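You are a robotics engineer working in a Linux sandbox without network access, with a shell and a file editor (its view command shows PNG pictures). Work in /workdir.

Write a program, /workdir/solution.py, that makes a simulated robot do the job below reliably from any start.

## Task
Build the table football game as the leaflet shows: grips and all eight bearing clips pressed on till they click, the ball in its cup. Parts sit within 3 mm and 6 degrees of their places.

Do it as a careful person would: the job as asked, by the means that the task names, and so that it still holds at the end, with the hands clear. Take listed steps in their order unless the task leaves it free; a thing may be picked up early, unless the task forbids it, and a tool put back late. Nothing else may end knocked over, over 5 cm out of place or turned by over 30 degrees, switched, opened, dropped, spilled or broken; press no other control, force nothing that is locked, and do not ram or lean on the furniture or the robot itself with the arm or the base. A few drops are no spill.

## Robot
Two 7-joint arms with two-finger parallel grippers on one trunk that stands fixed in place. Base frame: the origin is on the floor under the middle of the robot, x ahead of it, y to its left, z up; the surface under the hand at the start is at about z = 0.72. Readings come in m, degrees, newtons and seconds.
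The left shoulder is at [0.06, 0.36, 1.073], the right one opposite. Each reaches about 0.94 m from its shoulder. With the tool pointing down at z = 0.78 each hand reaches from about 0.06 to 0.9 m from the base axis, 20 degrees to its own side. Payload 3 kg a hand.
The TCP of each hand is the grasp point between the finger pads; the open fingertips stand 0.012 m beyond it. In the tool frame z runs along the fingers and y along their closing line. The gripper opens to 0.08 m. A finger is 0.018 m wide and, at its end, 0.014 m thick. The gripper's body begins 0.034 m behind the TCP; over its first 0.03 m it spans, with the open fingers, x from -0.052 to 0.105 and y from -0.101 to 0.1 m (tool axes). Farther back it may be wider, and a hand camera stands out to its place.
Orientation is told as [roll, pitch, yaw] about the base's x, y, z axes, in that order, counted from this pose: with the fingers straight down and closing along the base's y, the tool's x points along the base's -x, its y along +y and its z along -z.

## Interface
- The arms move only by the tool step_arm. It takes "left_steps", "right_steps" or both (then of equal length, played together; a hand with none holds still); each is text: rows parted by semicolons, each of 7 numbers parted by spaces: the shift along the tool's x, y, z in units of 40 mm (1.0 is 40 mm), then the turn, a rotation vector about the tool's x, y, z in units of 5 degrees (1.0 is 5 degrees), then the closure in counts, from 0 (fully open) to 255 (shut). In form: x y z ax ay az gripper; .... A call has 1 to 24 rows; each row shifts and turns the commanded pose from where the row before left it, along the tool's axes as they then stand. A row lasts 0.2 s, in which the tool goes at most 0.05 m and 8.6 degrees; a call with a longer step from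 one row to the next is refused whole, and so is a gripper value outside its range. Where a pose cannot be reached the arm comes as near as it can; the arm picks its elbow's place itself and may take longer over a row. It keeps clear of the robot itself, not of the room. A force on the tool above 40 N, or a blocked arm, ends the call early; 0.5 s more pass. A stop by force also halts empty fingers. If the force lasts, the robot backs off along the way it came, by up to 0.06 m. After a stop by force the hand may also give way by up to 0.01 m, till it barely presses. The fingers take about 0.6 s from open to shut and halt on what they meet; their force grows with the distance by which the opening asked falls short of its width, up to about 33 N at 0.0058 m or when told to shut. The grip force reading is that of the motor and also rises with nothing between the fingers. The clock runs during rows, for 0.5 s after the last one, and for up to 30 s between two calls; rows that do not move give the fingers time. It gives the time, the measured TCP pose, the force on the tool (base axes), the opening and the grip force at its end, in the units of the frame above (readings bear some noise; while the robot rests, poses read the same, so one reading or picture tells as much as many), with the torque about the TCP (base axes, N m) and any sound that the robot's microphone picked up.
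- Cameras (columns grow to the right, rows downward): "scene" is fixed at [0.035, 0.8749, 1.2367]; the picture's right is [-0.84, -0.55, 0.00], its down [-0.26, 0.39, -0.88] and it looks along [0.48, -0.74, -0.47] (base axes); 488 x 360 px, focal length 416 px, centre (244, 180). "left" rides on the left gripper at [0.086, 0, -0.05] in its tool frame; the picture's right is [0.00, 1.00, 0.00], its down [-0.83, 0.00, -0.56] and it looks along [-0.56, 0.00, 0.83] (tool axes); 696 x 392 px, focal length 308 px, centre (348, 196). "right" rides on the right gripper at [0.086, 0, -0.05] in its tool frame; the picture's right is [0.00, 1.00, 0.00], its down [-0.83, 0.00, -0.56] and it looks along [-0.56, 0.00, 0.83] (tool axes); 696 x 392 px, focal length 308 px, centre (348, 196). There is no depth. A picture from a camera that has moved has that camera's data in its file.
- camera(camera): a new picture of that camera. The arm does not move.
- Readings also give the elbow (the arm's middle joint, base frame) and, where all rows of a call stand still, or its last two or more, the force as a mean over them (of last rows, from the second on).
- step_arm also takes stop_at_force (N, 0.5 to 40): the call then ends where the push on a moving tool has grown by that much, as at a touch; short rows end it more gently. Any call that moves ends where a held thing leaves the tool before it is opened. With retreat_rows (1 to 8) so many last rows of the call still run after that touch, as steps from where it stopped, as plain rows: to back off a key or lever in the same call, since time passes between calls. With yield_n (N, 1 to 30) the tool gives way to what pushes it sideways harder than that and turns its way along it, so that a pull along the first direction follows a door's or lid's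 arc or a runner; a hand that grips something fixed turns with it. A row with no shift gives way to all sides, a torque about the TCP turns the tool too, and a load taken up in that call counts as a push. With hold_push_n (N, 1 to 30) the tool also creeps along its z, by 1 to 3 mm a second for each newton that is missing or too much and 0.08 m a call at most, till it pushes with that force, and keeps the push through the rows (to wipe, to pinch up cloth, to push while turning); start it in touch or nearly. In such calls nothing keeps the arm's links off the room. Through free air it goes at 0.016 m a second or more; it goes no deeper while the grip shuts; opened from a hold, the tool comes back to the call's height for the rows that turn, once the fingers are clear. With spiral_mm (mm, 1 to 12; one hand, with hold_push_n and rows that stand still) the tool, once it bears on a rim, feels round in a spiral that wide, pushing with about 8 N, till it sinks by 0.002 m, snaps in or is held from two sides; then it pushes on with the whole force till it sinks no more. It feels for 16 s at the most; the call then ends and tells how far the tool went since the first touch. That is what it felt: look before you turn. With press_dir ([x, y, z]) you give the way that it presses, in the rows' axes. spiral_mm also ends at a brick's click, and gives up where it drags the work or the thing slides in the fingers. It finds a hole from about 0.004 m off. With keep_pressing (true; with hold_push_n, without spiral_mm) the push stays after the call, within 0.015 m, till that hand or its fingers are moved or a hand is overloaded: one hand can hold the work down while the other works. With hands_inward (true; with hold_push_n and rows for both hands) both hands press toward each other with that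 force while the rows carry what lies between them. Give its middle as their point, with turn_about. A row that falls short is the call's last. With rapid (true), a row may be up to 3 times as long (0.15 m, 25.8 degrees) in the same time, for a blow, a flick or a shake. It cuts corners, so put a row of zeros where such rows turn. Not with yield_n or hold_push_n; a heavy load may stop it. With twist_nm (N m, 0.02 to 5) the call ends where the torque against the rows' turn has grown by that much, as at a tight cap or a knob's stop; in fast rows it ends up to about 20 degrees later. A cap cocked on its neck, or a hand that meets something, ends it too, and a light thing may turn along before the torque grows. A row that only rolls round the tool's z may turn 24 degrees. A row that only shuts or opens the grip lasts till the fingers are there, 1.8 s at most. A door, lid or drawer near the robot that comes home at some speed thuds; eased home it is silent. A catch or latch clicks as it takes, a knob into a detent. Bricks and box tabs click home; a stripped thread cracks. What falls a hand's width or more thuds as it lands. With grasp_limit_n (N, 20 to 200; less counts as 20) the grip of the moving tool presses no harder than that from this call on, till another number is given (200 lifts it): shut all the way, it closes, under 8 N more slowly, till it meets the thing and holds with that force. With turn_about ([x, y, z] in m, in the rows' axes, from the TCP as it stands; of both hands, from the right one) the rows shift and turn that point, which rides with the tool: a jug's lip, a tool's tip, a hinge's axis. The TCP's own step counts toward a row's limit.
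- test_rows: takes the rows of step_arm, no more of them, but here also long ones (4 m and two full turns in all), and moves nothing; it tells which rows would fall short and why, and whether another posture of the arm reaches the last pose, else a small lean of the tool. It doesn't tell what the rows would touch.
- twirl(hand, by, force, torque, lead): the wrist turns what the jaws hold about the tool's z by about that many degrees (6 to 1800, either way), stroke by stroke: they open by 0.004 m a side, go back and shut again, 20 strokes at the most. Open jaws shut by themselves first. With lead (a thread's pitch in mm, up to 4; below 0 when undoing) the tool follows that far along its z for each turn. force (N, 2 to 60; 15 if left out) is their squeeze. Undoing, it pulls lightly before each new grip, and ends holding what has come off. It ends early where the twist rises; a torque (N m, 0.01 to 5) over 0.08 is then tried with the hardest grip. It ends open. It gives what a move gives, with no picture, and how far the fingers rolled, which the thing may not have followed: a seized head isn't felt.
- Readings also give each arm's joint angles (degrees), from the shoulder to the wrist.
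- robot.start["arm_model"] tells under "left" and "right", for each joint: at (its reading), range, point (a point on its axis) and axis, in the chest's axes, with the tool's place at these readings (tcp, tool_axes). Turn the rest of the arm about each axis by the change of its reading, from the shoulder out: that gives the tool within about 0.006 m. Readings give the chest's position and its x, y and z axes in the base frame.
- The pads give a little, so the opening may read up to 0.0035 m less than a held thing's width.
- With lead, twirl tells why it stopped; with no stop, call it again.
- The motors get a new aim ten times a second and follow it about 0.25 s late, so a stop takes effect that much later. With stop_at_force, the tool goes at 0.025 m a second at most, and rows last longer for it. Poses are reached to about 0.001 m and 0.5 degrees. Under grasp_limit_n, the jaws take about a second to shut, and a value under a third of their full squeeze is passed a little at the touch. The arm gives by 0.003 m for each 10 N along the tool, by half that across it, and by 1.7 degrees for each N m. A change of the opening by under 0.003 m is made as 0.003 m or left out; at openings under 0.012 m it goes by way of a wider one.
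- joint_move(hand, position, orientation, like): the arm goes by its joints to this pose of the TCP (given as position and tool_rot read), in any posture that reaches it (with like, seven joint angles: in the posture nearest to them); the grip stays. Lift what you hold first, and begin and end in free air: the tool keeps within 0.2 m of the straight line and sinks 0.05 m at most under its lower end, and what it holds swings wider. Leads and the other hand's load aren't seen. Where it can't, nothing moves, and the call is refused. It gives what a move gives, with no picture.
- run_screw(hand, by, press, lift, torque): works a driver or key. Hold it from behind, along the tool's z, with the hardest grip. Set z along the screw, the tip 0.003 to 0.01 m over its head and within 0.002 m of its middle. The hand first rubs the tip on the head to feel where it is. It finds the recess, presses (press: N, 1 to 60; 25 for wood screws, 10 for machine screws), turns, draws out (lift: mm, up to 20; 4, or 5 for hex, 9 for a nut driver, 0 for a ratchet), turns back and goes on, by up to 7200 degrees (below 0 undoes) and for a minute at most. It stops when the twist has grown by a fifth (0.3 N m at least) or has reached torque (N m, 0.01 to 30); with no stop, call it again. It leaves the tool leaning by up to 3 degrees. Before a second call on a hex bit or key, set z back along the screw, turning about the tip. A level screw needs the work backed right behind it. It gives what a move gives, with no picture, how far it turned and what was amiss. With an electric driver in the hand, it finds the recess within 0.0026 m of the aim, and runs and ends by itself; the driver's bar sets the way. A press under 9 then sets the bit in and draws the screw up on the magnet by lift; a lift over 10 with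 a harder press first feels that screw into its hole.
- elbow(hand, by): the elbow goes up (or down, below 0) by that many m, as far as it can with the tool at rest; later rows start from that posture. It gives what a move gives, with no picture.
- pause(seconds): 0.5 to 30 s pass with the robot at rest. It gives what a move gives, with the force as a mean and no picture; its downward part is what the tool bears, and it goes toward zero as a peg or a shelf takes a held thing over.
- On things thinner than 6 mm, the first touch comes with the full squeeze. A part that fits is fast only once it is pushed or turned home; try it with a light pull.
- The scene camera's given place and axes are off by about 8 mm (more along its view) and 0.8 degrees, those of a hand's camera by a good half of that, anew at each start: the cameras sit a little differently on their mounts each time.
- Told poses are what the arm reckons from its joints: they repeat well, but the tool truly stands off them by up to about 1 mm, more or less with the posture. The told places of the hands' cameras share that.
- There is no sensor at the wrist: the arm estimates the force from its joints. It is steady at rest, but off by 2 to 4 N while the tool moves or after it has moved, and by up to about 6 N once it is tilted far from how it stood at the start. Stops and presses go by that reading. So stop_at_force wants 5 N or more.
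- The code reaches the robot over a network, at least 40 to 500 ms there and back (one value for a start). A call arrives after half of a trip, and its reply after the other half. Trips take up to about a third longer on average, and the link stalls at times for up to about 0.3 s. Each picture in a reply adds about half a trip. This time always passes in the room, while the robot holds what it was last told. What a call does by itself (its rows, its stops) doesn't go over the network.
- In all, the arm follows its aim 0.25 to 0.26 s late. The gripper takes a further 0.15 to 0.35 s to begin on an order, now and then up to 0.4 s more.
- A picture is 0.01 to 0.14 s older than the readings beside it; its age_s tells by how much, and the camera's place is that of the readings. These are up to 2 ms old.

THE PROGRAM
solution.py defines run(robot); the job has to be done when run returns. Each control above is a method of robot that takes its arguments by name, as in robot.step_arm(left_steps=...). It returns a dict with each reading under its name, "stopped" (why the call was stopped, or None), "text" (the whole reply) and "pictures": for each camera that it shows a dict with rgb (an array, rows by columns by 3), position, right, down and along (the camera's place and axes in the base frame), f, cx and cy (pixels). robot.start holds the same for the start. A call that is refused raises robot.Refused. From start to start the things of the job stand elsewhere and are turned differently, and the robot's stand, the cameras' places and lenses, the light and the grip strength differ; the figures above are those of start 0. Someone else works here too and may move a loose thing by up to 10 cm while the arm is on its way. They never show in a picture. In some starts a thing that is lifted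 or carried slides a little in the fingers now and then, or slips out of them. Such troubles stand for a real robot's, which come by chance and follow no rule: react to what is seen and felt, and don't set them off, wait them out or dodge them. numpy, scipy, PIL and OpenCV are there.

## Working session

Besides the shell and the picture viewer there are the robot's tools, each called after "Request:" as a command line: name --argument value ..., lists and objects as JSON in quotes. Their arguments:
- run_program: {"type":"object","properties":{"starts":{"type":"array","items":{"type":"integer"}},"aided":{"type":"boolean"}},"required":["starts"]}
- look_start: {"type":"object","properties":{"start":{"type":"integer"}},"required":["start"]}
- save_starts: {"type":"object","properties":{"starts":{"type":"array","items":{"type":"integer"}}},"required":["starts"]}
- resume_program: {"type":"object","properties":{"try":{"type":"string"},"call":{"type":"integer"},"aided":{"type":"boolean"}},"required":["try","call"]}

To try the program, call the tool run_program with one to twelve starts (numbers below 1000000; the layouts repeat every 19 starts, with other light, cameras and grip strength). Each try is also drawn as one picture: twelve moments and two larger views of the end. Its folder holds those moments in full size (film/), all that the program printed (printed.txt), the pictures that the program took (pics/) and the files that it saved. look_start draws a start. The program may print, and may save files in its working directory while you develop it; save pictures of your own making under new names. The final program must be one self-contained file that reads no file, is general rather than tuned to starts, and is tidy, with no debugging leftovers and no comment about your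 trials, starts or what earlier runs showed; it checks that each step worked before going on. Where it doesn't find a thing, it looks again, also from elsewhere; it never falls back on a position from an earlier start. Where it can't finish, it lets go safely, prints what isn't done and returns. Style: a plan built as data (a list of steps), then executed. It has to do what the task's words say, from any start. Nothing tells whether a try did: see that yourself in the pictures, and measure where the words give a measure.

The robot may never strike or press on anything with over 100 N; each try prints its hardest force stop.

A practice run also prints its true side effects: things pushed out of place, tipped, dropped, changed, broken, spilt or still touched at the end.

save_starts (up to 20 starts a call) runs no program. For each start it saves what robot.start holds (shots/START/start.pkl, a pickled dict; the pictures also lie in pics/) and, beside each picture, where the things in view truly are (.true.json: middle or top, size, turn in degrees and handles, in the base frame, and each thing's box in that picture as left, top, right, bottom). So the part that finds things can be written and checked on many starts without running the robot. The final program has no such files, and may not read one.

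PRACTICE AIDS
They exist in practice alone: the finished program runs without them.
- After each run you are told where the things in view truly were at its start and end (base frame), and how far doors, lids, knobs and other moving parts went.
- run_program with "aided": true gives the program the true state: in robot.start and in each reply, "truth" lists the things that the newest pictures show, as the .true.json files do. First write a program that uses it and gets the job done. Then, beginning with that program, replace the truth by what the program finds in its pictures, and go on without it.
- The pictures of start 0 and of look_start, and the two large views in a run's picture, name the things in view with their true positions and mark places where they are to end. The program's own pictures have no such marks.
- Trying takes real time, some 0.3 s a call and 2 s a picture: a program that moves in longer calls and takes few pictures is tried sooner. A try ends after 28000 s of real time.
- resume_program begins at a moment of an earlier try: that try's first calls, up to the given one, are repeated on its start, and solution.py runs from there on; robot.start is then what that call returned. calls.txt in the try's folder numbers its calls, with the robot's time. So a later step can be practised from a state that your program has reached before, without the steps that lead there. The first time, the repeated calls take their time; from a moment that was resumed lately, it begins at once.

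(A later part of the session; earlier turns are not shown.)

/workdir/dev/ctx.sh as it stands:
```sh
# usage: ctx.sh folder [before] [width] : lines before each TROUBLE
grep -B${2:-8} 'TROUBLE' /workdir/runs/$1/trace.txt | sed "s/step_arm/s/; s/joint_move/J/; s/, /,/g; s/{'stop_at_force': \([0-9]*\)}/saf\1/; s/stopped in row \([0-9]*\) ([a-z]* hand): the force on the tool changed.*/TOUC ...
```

Request:
run_program --starts '[124,125,126,127,128,129,130,131,132,133,134,135]' --aided true

```text
start 124: the program ran to its end; ended at 1771 s after 1040 calls; force stops 0; side effects: none; picture: runs/027_start124/film.png
truly, at the start (base frame, m): table football frame middle [0.548, -0.055, 0.763], turned -86.0 degrees; keeper rod middle [0.59, -0.388, 0.763], turned 90.0 degrees; striker rod middle [0.65, -0.388, 0.763], turned -90.0 degrees; red goal middle [0.438, -0.254, 0.744], turned 177.0 degrees; striker rod middle [0.59, 0.308, 0.763], turned 90.0 degrees; keeper rod middle [0.65, 0.308, 0.763], turned -90.0 degrees; blue goal middle [0.738, 0.201, 0.744], turned -160.0 degrees; game ball middle [0.383, 0.149, 0.73], turned -84.0 degrees; rod grip middle [0.522, -0.346, 0.73], turned 146.0 degrees; rod grip middle [0.438, -0.327, 0.73], turned 168.0 degrees; bearing clip middle [0.331, -0.138, 0.729], turned -55.0 degrees; bearing clip middle [0.466, -0.204, 0.729], turned 7.0 degrees; bearing clip middle [0.33, -0.208, 0.729], turned 119.0 degrees; bearing clip middle [0.397, -0.449, 0.729], turned 52.0 degrees; rod grip middle [0.479, 0.26, 0.73], turned -44.0 degrees; rod grip middle [0.495, 0.366, 0.73], turned -35.0 degrees
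truly, at the end (base frame, m): table football frame middle [0.547, -0.053, 0.763], turned -86.0 degrees; keeper rod middle [0.449, -0.076, 0.771], turned 4.0 degrees; striker rod middle [0.582, -0.068, 0.771], turned 5.0 degrees; red goal middle [0.396, -0.065, 0.757], turned 94.0 degrees; striker rod middle [0.513, -0.046, 0.771], turned 1.0 degrees; keeper rod middle [0.647, -0.037, 0.771], turned -176.0 degrees; blue goal middle [0.699, -0.047, 0.757], turned -86.0 degrees; game ball middle [0.541, 0.034, 0.811], turned 7.0 degrees; rod grip middle [0.591, -0.207, 0.782], turned 4.0 degrees; rod grip middle [0.457, -0.215, 0.782], turned -176.0 degrees; bearing clip middle [0.642, 0.041, 0.796], turned 94.0 degrees; bearing clip middle [0.519, -0.149, 0.796], turned -86.0 degrees; bearing clip middle [0.453, -0.153, 0.796], turned 93.0 degrees; bearing clip middle [0.587, -0.145, 0.796], turned -86.0 degrees; rod grip middle [0.504, 0.093, 0.782], turned 3.0 degrees; rod grip middle [0.638, 0.102, 0.782], turned 4.0 degrees
press clip on the blue striker rod at the wall without the cup: TEST DROP clip
press clip on the red striker rod at the wall without the cup: TEST DROP clip
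built
calls 1040 t 1771 cpu 188 real 2143

start 125: the program ran to its end; ended at 3175 s after 1533 calls; force stops 0; side effects: ft goal blue on the floor; ft ball on the floor; picture: runs/027_start125/film.png
truly, at the start (base frame, m): table football frame middle [0.598, -0.045, 0.763], turned 88.0 degrees; keeper rod middle [0.69, -0.388, 0.763], turned 90.0 degrees; striker rod middle [0.75, -0.388, 0.763], turned -90.0 degrees; red goal middle [0.543, -0.463, 0.744], turned 114.0 degrees; striker rod middle [0.69, 0.308, 0.763], turned 90.0 degrees; keeper rod middle [0.75, 0.308, 0.763], turned -90.0 degrees; blue goal middle [0.52, 0.277, 0.744], turned -106.0 degrees; game ball middle [0.635, 0.149, 0.73], turned -104.0 degrees; rod grip middle [0.6, -0.286, 0.73], turned 120.0 degrees; rod grip middle [0.609, -0.435, 0.73], turned 118.0 degrees; bearing clip middle [0.468, -0.325, 0.729], turned 91.0 degrees; bearing clip middle [0.522, -0.292, 0.729], turned 142.0 degrees; bearing clip middle [0.468, -0.234, 0.729], turned 54.0 degrees; bearing clip middle [0.631, -0.218, 0.729], turned -132.0 degrees; rod grip middle [0.595, 0.214, 0.73], turned -38.0 degrees; rod grip middle [0.599, 0.331, 0.73], turned -19.0 degrees
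truly, at the end (base frame, m): table football frame middle [0.598, -0.045, 0.763], turned 88.0 degrees; keeper rod middle [0.69, -0.388, 0.763], turned 90.0 degrees; striker rod middle [0.75, -0.388, 0.763], turned -90.0 degrees; red goal middle [0.751, -0.045, 0.757], turned -92.0 degrees; striker rod middle [0.69, 0.308, 0.763], turned 90.0 degrees; keeper rod middle [0.75, 0.308, 0.763], turned -90.0 degrees; rod grip middle [0.6, -0.286, 0.73], turned 120.0 degrees; rod grip middle [0.609, -0.435, 0.73], turned 118.0 degrees; bearing clip middle [0.468, -0.325, 0.729], turned 91.0 degrees; bearing clip middle [0.522, -0.292, 0.729], turned 142.0 degrees; bearing clip middle [0.511, -0.379, 0.729], turned 0.0 degrees; bearing clip middle [0.578, -0.353, 0.729], turned 135.0 degrees; rod grip middle [0.559, 0.419, 0.73], turned -44.0 degrees; rod grip middle [0.599, 0.331, 0.73], turned -19.0 degrees; bearing clip middle [0.621, 0.251, 0.729], turned 90.0 degrees; bearing clip middle [0.452, 0.333, 0.729], turned -30.0 degrees
make room: the fingers did not shut on the clip as they should
lower blue goal: the left hand fell short by 9 mm (stopped in row 1 (left hand): the held thing left the tool; the commanded pose is now the measured one)
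lower blue goal: no goal is to be seen
lower blue goal: no goal is to be seen
lower blue goal: no goal is to be seen
lower blue goal: no goal is to be seen
lower blue goal: no goal is to be seen
GAVE UP at 3 lower blue goal
calls 1533 t 3174 cpu 645 real 2904

start 126: the program ran to its end; ended at 4857 s after 2826 calls; force stops 0; side effects: ft ball on the floor; picture: runs/027_start126/film.png
truly, at the start (base frame, m): table football frame middle [0.447, 0.027, 0.763], turned 89.0 degrees; keeper rod middle [0.54, -0.338, 0.763], turned 90.0 degrees; striker rod middle [0.6, -0.338, 0.763], turned -90.0 degrees; red goal middle [0.66, -0.024, 0.744], turned 97.0 degrees; striker rod middle [0.54, 0.358, 0.763], turned 90.0 degrees; keeper rod middle [0.6, 0.358, 0.763], turned -90.0 degrees; blue goal middle [0.309, 0.296, 0.744], turned -79.0 degrees; game ball middle [0.477, 0.205, 0.73], turned -53.0 degrees; rod grip middle [0.32, -0.274, 0.73], turned 131.0 degrees; rod grip middle [0.488, -0.315, 0.73], turned 174.0 degrees; bearing clip middle [0.534, -0.137, 0.729], turned -58.0 degrees; bearing clip middle [0.355, -0.358, 0.729], turned -97.0 degrees; rod grip middle [0.452, 0.321, 0.73], turned -13.0 degrees; rod grip middle [0.46, 0.454, 0.73], turned -50.0 degrees; bearing clip middle [0.425, 0.21, 0.729], turned 146.0 degrees; bearing clip middle [0.35, 0.476, 0.729], turned 11.0 degrees
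truly, at the end (base frame, m): table football frame middle [0.447, 0.028, 0.763], turned 89.0 degrees; keeper rod middle [0.547, 0.043, 0.771], turned 179.0 degrees; striker rod middle [0.414, 0.046, 0.771], turned 179.0 degrees; red goal middle [0.599, 0.028, 0.758], turned -91.0 degrees; striker rod middle [0.48, 0.019, 0.771], turned 179.0 degrees; keeper rod middle [0.346, 0.021, 0.771], turned -1.0 degrees; blue goal middle [0.295, 0.035, 0.757], turned 89.0 degrees; rod grip middle [0.551, 0.182, 0.782], turned -1.0 degrees; rod grip middle [0.417, 0.185, 0.782], turned -1.0 degrees; bearing clip middle [0.545, -0.062, 0.796], turned 89.0 degrees; bearing clip middle [0.479, -0.06, 0.796], turned -91.0 degrees; bearing clip middle [0.411, -0.058, 0.796], turned -91.0 degrees; bearing clip middle [0.349, 0.125, 0.796], turned -91.0 degrees; rod grip middle [0.343, -0.118, 0.782], turned -1.0 degrees; bearing clip middle [0.483, 0.122, 0.796], turned 89.0 degrees; bearing clip middle [0.415, 0.123, 0.796], turned -91.0 degrees
lay red keeper: TEST DROP keeper
lay blue keeper: TEST DROP keeper
press clip on the red keeper rod at the cup's wall: TEST DROP clip
press clip on the red keeper rod at the cup's wall: the left hand fell short by 192 mm (None)
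press clip on the blue striker rod at the cup's wall: TEST DROP clip
press clip on the blue striker rod at the cup's wall: the left hand fell short by 192 mm (None)
press clip on the blue striker rod at the wall without the cup: TEST DROP clip
place ball: no ball is to be seen
place ball: no ball is to be seen
place ball: no ball is to be seen
place ball: no ball is to be seen
place ball: no ball is to be seen
place ball: no ball is to be seen
GAVE UP at 25 place ball
calls 2826 t 4857 cpu 799 real 5220

start 127: the program ran to its end; ended at 1706 s after 942 calls; force stops 1, the hardest at 87 N; side effects: none; picture: runs/027_start127/film.png
truly, at the start (base frame, m): table football frame middle [0.639, 0.001, 0.763], turned -87.0 degrees; keeper rod middle [0.69, -0.338, 0.763], turned 90.0 degrees; striker rod middle [0.75, -0.338, 0.763], turned -90.0 degrees; red goal middle [0.821, -0.154, 0.744], turned 100.0 degrees; striker rod middle [0.69, 0.358, 0.763], turned 90.0 degrees; keeper rod middle [0.75, 0.358, 0.763], turned -90.0 degrees; blue goal middle [0.678, 0.165, 0.744], turned 161.0 degrees; game ball middle [0.59, 0.485, 0.73], turned -80.0 degrees; rod grip middle [0.561, -0.239, 0.73], turned 172.0 degrees; rod grip middle [0.62, -0.36, 0.73], turned 159.0 degrees; bearing clip middle [0.568, -0.147, 0.729], turned 164.0 degrees; bearing clip middle [0.731, -0.154, 0.729], turned 84.0 degrees; bearing clip middle [0.426, -0.252, 0.729], turned 16.0 degrees; bearing clip middle [0.457, -0.15, 0.729], turned -129.0 degrees; rod grip middle [0.569, 0.331, 0.73], turned -66.0 degrees; rod grip middle [0.502, 0.306, 0.73], turned -41.0 degrees
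truly, at the end (base frame, m): table football frame middle [0.64, 0.0, 0.763], turned -87.0 degrees; keeper rod middle [0.539, -0.023, 0.771], turned -177.0 degrees; striker rod middle [0.675, -0.016, 0.771], turned -177.0 degrees; red goal middle [0.489, -0.011, 0.757], turned 92.0 degrees; striker rod middle [0.606, 0.008, 0.771], turned -176.0 degrees; keeper rod middle [0.74, 0.016, 0.771], turned -177.0 degrees; blue goal middle [0.793, 0.004, 0.757], turned -87.0 degrees; game ball middle [0.636, 0.087, 0.811], turned 147.0 degrees; rod grip middle [0.549, -0.161, 0.782], turned -177.0 degrees; rod grip middle [0.682, -0.155, 0.782], turned -177.0 degrees; bearing clip middle [0.545, -0.099, 0.796], turned -87.0 degrees; bearing clip middle [0.745, -0.089, 0.796], turned 93.0 degrees; bearing clip middle [0.611, -0.096, 0.796], turned -87.0 degrees; bearing clip middle [0.679, -0.093, 0.796], turned -87.0 degrees; rod grip middle [0.733, 0.154, 0.782], turned 3.0 degrees; rod grip middle [0.599, 0.146, 0.782], turned 3.0 degrees
make room: the right hand fell short by 2 mm (stopped in row 1 (right hand): the force on the tool passed its limit at 87 N (the readings are from after the stop); the commanded pose is now the measured one)
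lay blue keeper: TEST DROP keeper
press clip on the blue striker rod at the cup's wall: TEST DROP clip
built
calls 942 t 1706 cpu 176 real 2171

start 128: the program ran to its end; ended at 1199 s after 826 calls; force stops 0; side effects: none; picture: runs/027_start128/film.png
truly, at the start (base frame, m): table football frame middle [0.606, -0.079, 0.763], turned -91.0 degrees; keeper rod middle [0.69, -0.438, 0.763], turned 90.0 degrees; striker rod middle [0.75, -0.438, 0.763], turned -90.0 degrees; red goal middle [0.739, -0.236, 0.744], turned 3.0 degrees; striker rod middle [0.69, 0.258, 0.763], turned 90.0 degrees; keeper rod middle [0.75, 0.258, 0.763], turned -90.0 degrees; blue goal middle [0.549, 0.093, 0.744], turned 164.0 degrees; game ball middle [0.458, 0.189, 0.73], turned -148.0 degrees; rod grip middle [0.601, -0.396, 0.73], turned 177.0 degrees; rod grip middle [0.527, -0.513, 0.73], turned 122.0 degrees; bearing clip middle [0.818, -0.266, 0.729], turned 90.0 degrees; bearing clip middle [0.484, -0.277, 0.729], turned -170.0 degrees; bearing clip middle [0.652, -0.256, 0.729], turned -72.0 degrees; bearing clip middle [0.58, -0.458, 0.729], turned 142.0 degrees; rod grip middle [0.625, 0.216, 0.73], turned -47.0 degrees; rod grip middle [0.569, 0.176, 0.73], turned -44.0 degrees
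truly, at the end (base frame, m): table football frame middle [0.609, -0.079, 0.763], turned -91.0 degrees; keeper rod middle [0.507, -0.095, 0.771], turned 179.0 degrees; striker rod middle [0.643, -0.097, 0.771], turned -1.0 degrees; red goal middle [0.457, -0.08, 0.757], turned 89.0 degrees; striker rod middle [0.576, -0.071, 0.771], turned -1.0 degrees; keeper rod middle [0.71, -0.072, 0.771], turned 179.0 degrees; blue goal middle [0.761, -0.085, 0.757], turned -91.0 degrees; game ball middle [0.61, 0.008, 0.811], turned -48.0 degrees; rod grip middle [0.508, -0.234, 0.782], turned 179.0 degrees; rod grip middle [0.641, -0.236, 0.782], turned 1.0 degrees; bearing clip middle [0.711, 0.007, 0.796], turned -91.0 degrees; bearing clip middle [0.574, -0.173, 0.796], turned 89.0 degrees; bearing clip middle [0.508, -0.172, 0.796], turned 89.0 degrees; bearing clip middle [0.642, -0.174, 0.796], turned -91.0 degrees; rod grip middle [0.578, 0.068, 0.782], turned 179.0 degrees; rod grip middle [0.712, 0.067, 0.782], turned -1.0 degrees
built
calls 826 t 1199 cpu 129 real 1713

start 129: the program ran to its end; ended at 1519 s after 875 calls; force stops 0; side effects: none; picture: runs/027_start129/film.png
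truly, at the start (base frame, m): table football frame middle [0.478, -0.113, 0.763], turned -91.0 degrees; keeper rod middle [0.54, -0.438, 0.763], turned 90.0 degrees; striker rod middle [0.6, -0.438, 0.763], turned -90.0 degrees; red goal middle [0.657, -0.278, 0.744], turned -72.0 degrees; striker rod middle [0.54, 0.258, 0.763], turned 90.0 degrees; keeper rod middle [0.6, 0.258, 0.763], turned -90.0 degrees; blue goal middle [0.663, 0.23, 0.744], turned -136.0 degrees; game ball middle [0.293, 0.366, 0.73], turned 71.0 degrees; rod grip middle [0.334, -0.337, 0.73], turned -174.0 degrees; rod grip middle [0.402, -0.529, 0.73], turned 111.0 degrees; bearing clip middle [0.437, 0.025, 0.729], turned 69.0 degrees; bearing clip middle [0.468, -0.374, 0.729], turned -69.0 degrees; bearing clip middle [0.317, -0.467, 0.729], turned 4.0 degrees; rod grip middle [0.487, 0.24, 0.73], turned -29.0 degrees; rod grip middle [0.461, 0.344, 0.73], turned 1.0 degrees; bearing clip middle [0.407, 0.074, 0.729], turned -28.0 degrees
truly, at the end (base frame, m): table football frame middle [0.479, -0.113, 0.763], turned -91.0 degrees; keeper rod middle [0.379, -0.128, 0.771], turned -1.0 degrees; striker rod middle [0.513, -0.131, 0.771], turned 50.0 degrees; red goal middle [0.327, -0.114, 0.757], turned 88.0 degrees; striker rod middle [0.446, -0.104, 0.771], turned -144.0 degrees; keeper rod middle [0.58, -0.106, 0.771], turned 179.0 degrees; blue goal middle [0.632, -0.119, 0.757], turned -91.0 degrees; game ball middle [0.481, -0.026, 0.811], turned 69.0 degrees; rod grip middle [0.51, -0.27, 0.782], turned -1.0 degrees; rod grip middle [0.376, -0.267, 0.782], turned -1.0 degrees; bearing clip middle [0.577, -0.21, 0.796], turned -91.0 degrees; bearing clip middle [0.377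, -0.206, 0.796], turned 89.0 degrees; bearing clip middle [0.443, -0.207, 0.796], turned -91.0 degrees; bearing clip middle [0.511, -0.208, 0.796], turned 89.0 degrees; rod grip middle [0.449, 0.035, 0.782], turned 180.0 degrees; rod grip middle [0.583, 0.033, 0.782], turned -1.0 degrees
lay red striker: TEST DROP striker
built
calls 875 t 1519 cpu 208 real 2474

start 130: the program ran to its end; ended at 1706 s after 1003 calls; force stops 0; side effects: none; picture: runs/027_start130/film.png
truly, at the start (base frame, m): table football frame middle [0.545, -0.003, 0.763], turned -102.0 degrees; keeper rod middle [0.59, -0.388, 0.763], turned 90.0 degrees; striker rod middle [0.65, -0.388, 0.763], turned -90.0 degrees; red goal middle [0.361, -0.436, 0.744], turned 130.0 degrees; striker rod middle [0.59, 0.308, 0.763], turned 90.0 degrees; keeper rod middle [0.65, 0.308, 0.763], turned -90.0 degrees; blue goal middle [0.387, 0.201, 0.744], turned 2.0 degrees; game ball middle [0.465, 0.454, 0.73], turned 138.0 degrees; rod grip middle [0.536, -0.282, 0.73], turned 164.0 degrees; rod grip middle [0.537, -0.42, 0.73], turned 173.0 degrees; bearing clip middle [0.376, -0.186, 0.729], turned 137.0 degrees; bearing clip middle [0.451, -0.228, 0.729], turned -36.0 degrees; bearing clip middle [0.433, -0.408, 0.729], turned -121.0 degrees; bearing clip middle [0.564, -0.208, 0.729], turned -156.0 degrees; rod grip middle [0.542, 0.227, 0.73], turned -46.0 degrees; rod grip middle [0.504, 0.354, 0.73], turned -32.0 degrees
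truly, at the end (base frame, m): table football frame middle [0.544, -0.004, 0.763], turned -102.0 degrees; keeper rod middle [0.445, 0.002, 0.771], turned -12.0 degrees; striker rod middle [0.573, -0.024, 0.771], turned 168.0 degrees; red goal middle [0.394, 0.024, 0.757], turned 78.0 degrees; striker rod middle [0.512, 0.01, 0.771], turned 168.0 degrees; keeper rod middle [0.644, -0.015, 0.771], turned 119.0 degrees; blue goal middle [0.691, -0.038, 0.757], turned -102.0 degrees; game ball middle [0.465, 0.454, 0.73], turned 138.0 degrees; rod grip middle [0.414, -0.133, 0.782], turned 166.0 degrees; rod grip middle [0.545, -0.16, 0.782], turned -12.0 degrees; bearing clip middle [0.426, -0.075, 0.796], turned -102.0 degrees; bearing clip middle [0.491, -0.089, 0.796], turned 78.0 degrees; bearing clip middle [0.557, -0.103, 0.796], turned -102.0 degrees; bearing clip middle [0.595, 0.075, 0.796], turned -102.0 degrees; rod grip middle [0.54, 0.146, 0.782], turned 168.0 degrees; bearing clip middle [0.464, 0.103, 0.796], turned -102.0 degrees
press clip on the blue keeper rod at the cup's wall: TEST DROP clip
press red grip on the red striker rod: TEST DROP grip
press blue grip on the blue keeper rod: TEST DROP grip
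press blue grip on the blue keeper rod: there is no room to take the grip
press blue grip on the blue keeper rod: there is no room to take the grip
press blue grip on the blue keeper rod: there is no room to take the grip
press blue grip on the blue keeper rod: there is no room to take the grip
press blue grip on the blue keeper rod: there is no room to take the grip
GAVE UP at 20 press blue grip on the blue keeper rod
calls 1003 t 1706 cpu 241 real 2620

start 131: the program ran to its end; ended at 1210 s after 728 calls; force stops 0; side effects: none; picture: runs/027_start131/film.png
truly, at the start (base frame, m): table football frame middle [0.57, 0.011, 0.763], turned -78.0 degrees; keeper rod middle [0.64, -0.338, 0.763], turned 90.0 degrees; striker rod middle [0.7, -0.338, 0.763], turned -90.0 degrees; red goal middle [0.552, -0.285, 0.744], turned -61.0 degrees; striker rod middle [0.64, 0.358, 0.763], turned 90.0 degrees; keeper rod middle [0.7, 0.358, 0.763], turned -90.0 degrees; blue goal middle [0.796, 0.248, 0.744], turned -71.0 degrees; game ball middle [0.457, 0.543, 0.73], turned -27.0 degrees; rod grip middle [0.476, -0.198, 0.73], turned 114.0 degrees; rod grip middle [0.476, -0.352, 0.73], turned 167.0 degrees; bearing clip middle [0.576, -0.213, 0.729], turned 74.0 degrees; bearing clip middle [0.419, -0.417, 0.729], turned 147.0 degrees; bearing clip middle [0.767, -0.171, 0.729], turned -98.0 degrees; bearing clip middle [0.456, -0.279, 0.729], turned 0.0 degrees; rod grip middle [0.548, 0.315, 0.73], turned -38.0 degrees; rod grip middle [0.525, 0.41, 0.73], turned -27.0 degrees
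truly, at the end (base frame, m): table football frame middle [0.571, 0.011, 0.763], turned -77.0 degrees; keeper rod middle [0.473, -0.026, 0.771], turned -167.0 degrees; striker rod middle [0.608, 0.003, 0.771], turned 13.0 degrees; red goal middle [0.423, -0.025, 0.757], turned 103.0 degrees; striker rod middle [0.535, 0.013, 0.771], turned -167.0 degrees; keeper rod middle [0.665, 0.043, 0.771], turned -167.0 degrees; blue goal middle [0.719, 0.042, 0.757], turned -77.0 degrees; rod grip middle [0.507, -0.161, 0.782], turned 16.0 degrees; rod grip middle [0.539, -0.113, 0.73], turned -166.0 degrees; bearing clip middle [0.585, 0.104, 0.796], turned -77.0 degrees; bearing clip middle [0.624, -0.073, 0.796], turned 103.0 degrees; bearing clip middle [0.494, -0.102, 0.796], turned -77.0 degrees; bearing clip middle [0.558, -0.088, 0.796], turned -78.0 degrees; rod grip middle [0.548, 0.315, 0.73], turned -38.0 degrees; rod grip middle [0.525, 0.41, 0.73], turned -27.0 degrees; bearing clip middle [0.519, 0.09, 0.796], turned 102.0 degrees
press clip on the blue striker rod at the cup's wall: TEST DROP clip
press clip on the red striker rod at the cup's wall: TEST DROP clip
press red grip on the red striker rod: TEST DROP grip
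press red grip on the red striker rod: there is no room to take the grip
press red grip on the red striker rod: there is no room to take the grip
press red grip on the red striker rod: there is no room to take the grip
press red grip on the red striker rod: there is no room to take the grip
press red grip on the red striker rod: there is no room to take the grip
GAVE UP at 18 press red grip on the red striker rod
calls 728 t 1210 cpu 149 real 2081

start 132: the program ran to its end; ended at 1893 s after 1057 calls; force stops 0; side effects: none; picture: runs/027_start132/film.png
truly, at the start (base frame, m): table football frame middle [0.619, 0.03, 0.763], turned -87.0 degrees; keeper rod middle [0.69, -0.288, 0.763], turned 90.0 degrees; striker rod middle [0.75, -0.288, 0.763], turned -90.0 degrees; red goal middle [0.536, -0.324, 0.744], turned -159.0 degrees; striker rod middle [0.69, 0.408, 0.763], turned 90.0 degrees; keeper rod middle [0.75, 0.408, 0.763], turned -90.0 degrees; blue goal middle [0.662, 0.205, 0.744], turned 118.0 degrees; game ball middle [0.552, 0.269, 0.73], turned 6.0 degrees; rod grip middle [0.628, -0.207, 0.73], turned 157.0 degrees; rod grip middle [0.634, -0.386, 0.73], turned 141.0 degrees; bearing clip middle [0.644, -0.122, 0.729], turned -11.0 degrees; bearing clip middle [0.581, -0.161, 0.729], turned -51.0 degrees; bearing clip middle [0.479, -0.189, 0.729], turned -152.0 degrees; bearing clip middle [0.565, -0.235, 0.729], turned 58.0 degrees; rod grip middle [0.608, 0.375, 0.73], turned -25.0 degrees; rod grip middle [0.514, 0.383, 0.73], turned -53.0 degrees
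truly, at the end (base frame, m): table football frame middle [0.622, 0.03, 0.763], turned -86.0 degrees; keeper rod middle [0.522, 0.009, 0.771], turned -177.0 degrees; striker rod middle [0.656, 0.016, 0.771], turned -179.0 degrees; red goal middle [0.47, 0.017, 0.757], turned 93.0 degrees; striker rod middle [0.587, 0.038, 0.771], turned 4.0 degrees; keeper rod middle [0.721, 0.047, 0.771], turned -176.0 degrees; blue goal middle [0.773, 0.036, 0.757], turned -86.0 degrees; game ball middle [0.617, 0.118, 0.811], turned -77.0 degrees; rod grip middle [0.531, -0.129, 0.782], turned -177.0 degrees; rod grip middle [0.665, -0.123, 0.782], turned 4.0 degrees; bearing clip middle [0.528, -0.07, 0.796], turned 93.0 degrees; bearing clip middle [0.516, 0.111, 0.796], turned 94.0 degrees; bearing clip middle [0.593, -0.066, 0.796], turned 93.0 degrees; bearing clip middle [0.716, 0.124, 0.796], turned -86.0 degrees; rod grip middle [0.579, 0.177, 0.782], turned 2.0 degrees; rod grip middle [0.713, 0.185, 0.782], turned 3.0 degrees
lay red striker: TEST DROP striker
lay blue striker: TEST DROP striker
press clip on the blue keeper rod at the wall without the cup: TEST DROP clip
press red grip on the red striker rod: TEST DROP grip
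built
calls 1057 t 1893 cpu 349 real 2990

start 133: the program ran to its end; ended at 1521 s after 912 calls; force stops 0; side effects: none; picture: runs/027_start133/film.png
truly, at the start (base frame, m): table football frame middle [0.498, 0.045, 0.763], turned -91.0 degrees; keeper rod middle [0.54, -0.338, 0.763], turned 90.0 degrees; striker rod middle [0.6, -0.338, 0.763], turned -90.0 degrees; red goal middle [0.587, -0.154, 0.744], turned 88.0 degrees; striker rod middle [0.54, 0.358, 0.763], turned 90.0 degrees; keeper rod middle [0.6, 0.358, 0.763], turned -90.0 degrees; blue goal middle [0.39, 0.344, 0.744], turned 151.0 degrees; game ball middle [0.695, 0.374, 0.73], turned 124.0 degrees; rod grip middle [0.448, -0.315, 0.73], turned 137.0 degrees; rod grip middle [0.32, -0.267, 0.73], turned 157.0 degrees; bearing clip middle [0.428, -0.203, 0.729], turned -38.0 degrees; bearing clip middle [0.482, -0.132, 0.729], turned 164.0 degrees; bearing clip middle [0.396, -0.283, 0.729], turned -104.0 degrees; bearing clip middle [0.489, -0.389, 0.729], turned -61.0 degrees; rod grip middle [0.453, 0.271, 0.73], turned -61.0 degrees; rod grip middle [0.427, 0.448, 0.73], turned -55.0 degrees
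truly, at the end (base frame, m): table football frame middle [0.494, 0.046, 0.763], turned -91.0 degrees; keeper rod middle [0.397, 0.031, 0.771], turned -1.0 degrees; striker rod middle [0.528, 0.031, 0.771], turned -1.0 degrees; red goal middle [0.343, 0.045, 0.757], turned 89.0 degrees; striker rod middle [0.46, 0.056, 0.771], turned -1.0 degrees; keeper rod middle [0.594, 0.055, 0.771], turned -1.0 degrees; blue goal middle [0.647, 0.04, 0.757], turned -91.0 degrees; game ball middle [0.495, 0.132, 0.811], turned 119.0 degrees; rod grip middle [0.392, -0.108, 0.782], turned -1.0 degrees; rod grip middle [0.526, -0.108, 0.782], turned 178.0 degrees; bearing clip middle [0.529, 0.133, 0.796], turned 89.0 degrees; bearing clip middle [0.595, 0.132, 0.796], turned -91.0 degrees; bearing clip middle [0.459, -0.048, 0.796], turned -91.0 degrees; bearing clip middle [0.527, -0.049, 0.796], turned 89.0 degrees; rod grip middle [0.462, 0.195, 0.782], turned 179.0 degrees; rod grip middle [0.596, 0.194, 0.782], turned 179.0 degrees
lay blue keeper: TEST DROP keeper
press clip on the blue keeper rod at the cup's wall: TEST DROP clip
built
calls 912 t 1521 cpu 152 real 2484

start 134: the program ran to its end; ended at 1160 s after 792 calls; force stops 0; side effects: none; picture: runs/027_start134/film.png
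truly, at the start (base frame, m): table football frame middle [0.557, -0.084, 0.763], turned -94.0 degrees; keeper rod middle [0.64, -0.438, 0.763], turned 90.0 degrees; striker rod middle [0.7, -0.438, 0.763], turned -90.0 degrees; red goal middle [0.505, -0.257, 0.744], turned 161.0 degrees; striker rod middle [0.64, 0.258, 0.763], turned 90.0 degrees; keeper rod middle [0.7, 0.258, 0.763], turned -90.0 degrees; blue goal middle [0.758, 0.169, 0.744], turned -90.0 degrees; game ball middle [0.47, 0.068, 0.73], turned 70.0 degrees; rod grip middle [0.561, -0.408, 0.73], turned 160.0 degrees; rod grip middle [0.531, -0.524, 0.73], turned 111.0 degrees; bearing clip middle [0.449, -0.397, 0.729], turned -27.0 degrees; bearing clip middle [0.412, -0.278, 0.729], turned -92.0 degrees; bearing clip middle [0.901, -0.352, 0.729], turned 82.0 degrees; bearing clip middle [0.598, -0.554, 0.729], turned -170.0 degrees; rod grip middle [0.41, 0.198, 0.73], turned -41.0 degrees; rod grip middle [0.541, 0.261, 0.73], turned -16.0 degrees
truly, at the end (base frame, m): table football frame middle [0.558, -0.083, 0.763], turned -94.0 degrees; keeper rod middle [0.457, -0.093, 0.771], turned -4.0 degrees; striker rod middle [0.59, -0.103, 0.771], turned 176.0 degrees; red goal middle [0.406, -0.076, 0.757], turned 86.0 degrees; striker rod middle [0.525, -0.072, 0.771], turned -4.0 degrees; keeper rod middle [0.658, -0.081, 0.771], turned 176.0 degrees; blue goal middle [0.709, -0.098, 0.757], turned -94.0 degrees; game ball middle [0.563, 0.003, 0.811], turned -25.0 degrees; rod grip middle [0.447, -0.232, 0.782], turned 176.0 degrees; rod grip middle [0.581, -0.242, 0.782], turned 176.0 degrees; bearing clip middle [0.452, -0.171, 0.796], turned -94.0 degrees; bearing clip middle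 [0.517, -0.175, 0.796], turned -94.0 degrees; bearing clip middle [0.664, -0.003, 0.796], turned 86.0 degrees; bearing clip middle [0.585, -0.18, 0.796], turned -94.0 degrees; rod grip middle [0.534, 0.067, 0.782], turned -4.0 degrees; rod grip middle [0.668, 0.058, 0.782], turned 176.0 degrees
built
calls 792 t 1160 cpu 99 real 1635

start 135: the program ran to its end; ended at 1560 s after 996 calls; force stops 0; side effects: none; picture: runs/027_start135/film.png
truly, at the start (base frame, m): table football frame middle [0.565, -0.026, 0.763], turned -93.0 degrees; keeper rod middle [0.64, -0.388, 0.763], turned 90.0 degrees; striker rod middle [0.7, -0.388, 0.763], turned -90.0 degrees; red goal middle [0.756, -0.321, 0.744], turned -44.0 degrees; striker rod middle [0.64, 0.308, 0.763], turned 90.0 degrees; keeper rod middle [0.7, 0.308, 0.763], turned -90.0 degrees; blue goal middle [0.565, 0.136, 0.744], turned 26.0 degrees; game ball middle [0.581, 0.328, 0.73], turned -62.0 degrees; rod grip middle [0.411, -0.298, 0.73], turned 170.0 degrees; rod grip middle [0.517, -0.374, 0.73], turned -175.0 degrees; bearing clip middle [0.548, -0.183, 0.729], turned 38.0 degrees; bearing clip middle [0.485, -0.441, 0.729], turned 73.0 degrees; bearing clip middle [0.62, -0.204, 0.729], turned 124.0 degrees; bearing clip middle [0.473, -0.503, 0.729], turned -123.0 degrees; rod grip middle [0.52, 0.285, 0.73], turned -51.0 degrees; rod grip middle [0.446, 0.226, 0.73], turned -37.0 degrees
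truly, at the end (base frame, m): table football frame middle [0.565, -0.025, 0.763], turned -93.0 degrees; keeper rod middle [0.462, -0.037, 0.771], turned 177.0 degrees; striker rod middle [0.598, -0.043, 0.771], turned 177.0 degrees; red goal middle [0.413, -0.022, 0.757], turned 87.0 degrees; striker rod middle [0.531, -0.014, 0.771], turned 177.0 degrees; keeper rod middle [0.663, -0.021, 0.771], turned 177.0 degrees; blue goal middle [0.717, -0.036, 0.757], turned -93.0 degrees; game ball middle [0.581, 0.328, 0.73], turned -62.0 degrees; rod grip middle [0.411, -0.298, 0.73], turned 170.0 degrees; rod grip middle [0.517, -0.374, 0.73], turned -175.0 degrees; bearing clip middle [0.643, -0.142, 0.729], turned 104.0 degrees; bearing clip middle [0.527, -0.118, 0.796], turned 87.0 degrees; bearing clip middle [0.461, -0.115, 0.796], turned 87.0 degrees; bearing clip middle [0.595, -0.121, 0.796], turned -93.0 degrees; rod grip middle [0.52, 0.285, 0.73], turned -51.0 degrees; rod grip middle [0.446, 0.226, 0.73], turned -37.0 degrees
press clip on the red keeper rod at the cup's wall: the clip does not go in
press clip on the red keeper rod at the cup's wall: TEST DROP clip
press clip on the red keeper rod at the cup's wall: the clip does not go in
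press clip on the red keeper rod at the cup's wall: the clip does not go in
press clip on the red keeper rod at the wall without the cup: TEST DROP clip
press clip on the blue keeper rod at the wall without the cup: there is no room to take the clip
press clip on the blue keeper rod at the wall without the cup: there is no room to take the clip
press clip on the blue keeper rod at the wall without the cup: there is no room to take the clip
press clip on the blue keeper rod at the wall without the cup: there is no room to take the clip
press clip on the blue keeper rod at the wall without the cup: there is no room to take the clip
press clip on the blue keeper rod at the wall without the cup: there is no room to take the clip
GAVE UP at 16 press clip on the blue keeper rod at the wall without the cup
calls 996 t 1560 cpu 205 real 2594
```

```bash
cd /workdir; sh dev/ctx.sh 027_start127 12 230 | head -14; echo; sh dev/ctx.sh 027_start125 12 200 | sed -n 14,29p
```

```text
146 s saf6 t308.6 r p[460.1,-159.7,735.9] r[0.1,0.0,44.8] F[-1.3,1.7,2.3] w18.5 TOUCH6
147 s  t310.2 r p[460.1,-159.7,735.9] r[0.1,0.0,44.8] F[-1.2,1.8,1.8] w33.4 
148 s  t312.1 r p[460.0,-160.4,826.8] r[0.1,0.0,44.7] F[-0.7,1.3,-0.4] w33.4 
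149 camera right
   # inspect clip 0.91 0 [0.34,0.71,-0.0,0.0,-0.0,-13.19]
   # drag ('clip','') [0.4268,-0.2532,0.729] [0.02,0.0346,0.0] 11
150 s  t316.3 r p[460.1,-160.4,869.7] r[0.1,0.0,45.2] F[-0.3,1.0,-0.3] w0.0 
151 J  t321.1 r p[419.8,-254.2,870.2] r[0.0,-7.9,-170.0] F[0.4,3.3,0.4] w0.0 
152 s  t322.7 r p[419.6,-254.5,827.8] r[0.0,-7.9,-170.0] F[-1.3,1.9,0.6] w0.0 
153 s saf8 t326.3 r p[419.9,-254.4,756.6] r[0.0,-7.9,-170.1] F[-0.8,0.7,2.0] w0.0 
154 s saf6 t328.4 r p[420.3,-254.4,750.9] r[0.0,-7.9,-170.0] F[-0.5,1.4,1.8] w0.0 TOUCH6
155 s  t330.6 r p[420.6,-254.2,750.9] r[0.0,-7.8,-170.0] F[-0.2,0.8,1.6] w0.0 stopped in row 1 (right hand): the force on the tool passed its limit at 87 N (the readings are from after the stop); the commanded pose is now the meas
   # TROUBLE make room the right hand fell short by 2 mm (stopped in row 1 (right hand): the force on the tool passed its limit at 87 N (the readings are from after the stop); the commanded pose is now the measured one)
--

--
250 s  t487.5 r p[400.2,-540.3,1039.9] r[0.0,-0.1,0.1] F[-0.8,0.3,-0.3] w69.5 
251 J  t492.2 l p[528.4,275.5,869.9] r[-0.2,0.1,164.3] F[-1.4,0.1,1.9] w29.4 
252 s  t494.3 l p[528.6,275.4,827.1] r[-0.2,-0.1,164.4] F[1.0,0.1,2.7] w79.6 
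253 camera left
   # inspect goal 0.94 12150 [0.23,-0.17,0.0,-0.0,0.0,4.4]
254 s  t496.3 l p[528.6,275.4,827.1] r[-0.2,-0.1,164.4] F[1.0,0.1,2.7] w69.5 
255 s saf8 t499.7 l p[528.6,276.1,762.5] r[-0.2,0.0,164.4] F[-1.0,0.6,0.9] w69.5 
256 s  t501.5 l p[528.3,276.1,762.4] r[-0.1,-0.1,164.4] F[-1.0,0.7,0.9] w58.0 
257 camera left
   # load goal [0.88,0.88,0.88,0.88,0.18] 129 w58.0 [-0.8534,0.239,-0.0006] true[-0.4,0.7,0.2] tilt0
258 s  t503.7 l p[528.4,275.3,858.0] r[-0.1,-0.1,164.4] F[-1.0,-0.4,0.7] w58.0 
259 s  t504.5 l p[528.3,275.2,861.4] r[-0.1,-0.1,164.4] F[-0.1,0.7,1.9] w0.0 stopped in row 1 (left hand): the held thing left the tool; the commanded pose is now the measured one heard=thud stopped i
   # TROUBLE lower blue goal the left hand fell short by 9 mm (stopped in row 1 (left hand): the held thing left the tool; the commanded pose is now the measured one)
--
   # fallen options [] 0
```

```bash
cd /workdir; ls; ls dev dev/parts; wc -l dev/parts/*
```

```text
__pycache__
dev
pics
runs
shots
solution.py
start0
tmp
dev:
__pycache__
arm.py
base.py
base2.py
bias.py
build.sh
ctx.sh
drive.py
ed.py
enters.py
exams.py
final.sh
fitdims.py
fitframe.py
fitrod.py
harness.py
loads.py
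mk_goalset.py
mont.py
off.py
parts
parts_v021
parts_v023
parts_v025
sol.py
solution_023.py
t_cal.py
t_cmd.py
t_exam.py
t_find.py
t_goal.py
t_inhand.py
t_leaf.py
t_mc.py
t_moved.py
t_plan.py
t_plan0.py
t_slide.py
t_slips.py
top.py
tr.sh
vis.py
wrap.sh
x_drag.py

dev/parts:
a_geometry.py
b_models.py
c_vision.py
d_find.py
e_arm.py
f_grasps.py
g_shop.py
h_handling.py
i_builder.py
j_plan.py
z_debug.py
    98 dev/parts/a_geometry.py
   209 dev/parts/b_models.py
   279 dev/parts/c_vision.py
   270 dev/parts/d_find.py
   244 dev/parts/e_arm.py
   163 dev/parts/f_grasps.py
   299 dev/parts/g_shop.py
   268 dev/parts/h_handling.py
   268 dev/parts/i_builder.py
    45 dev/parts/j_plan.py
    14 dev/parts/z_debug.py
  2157 total
```

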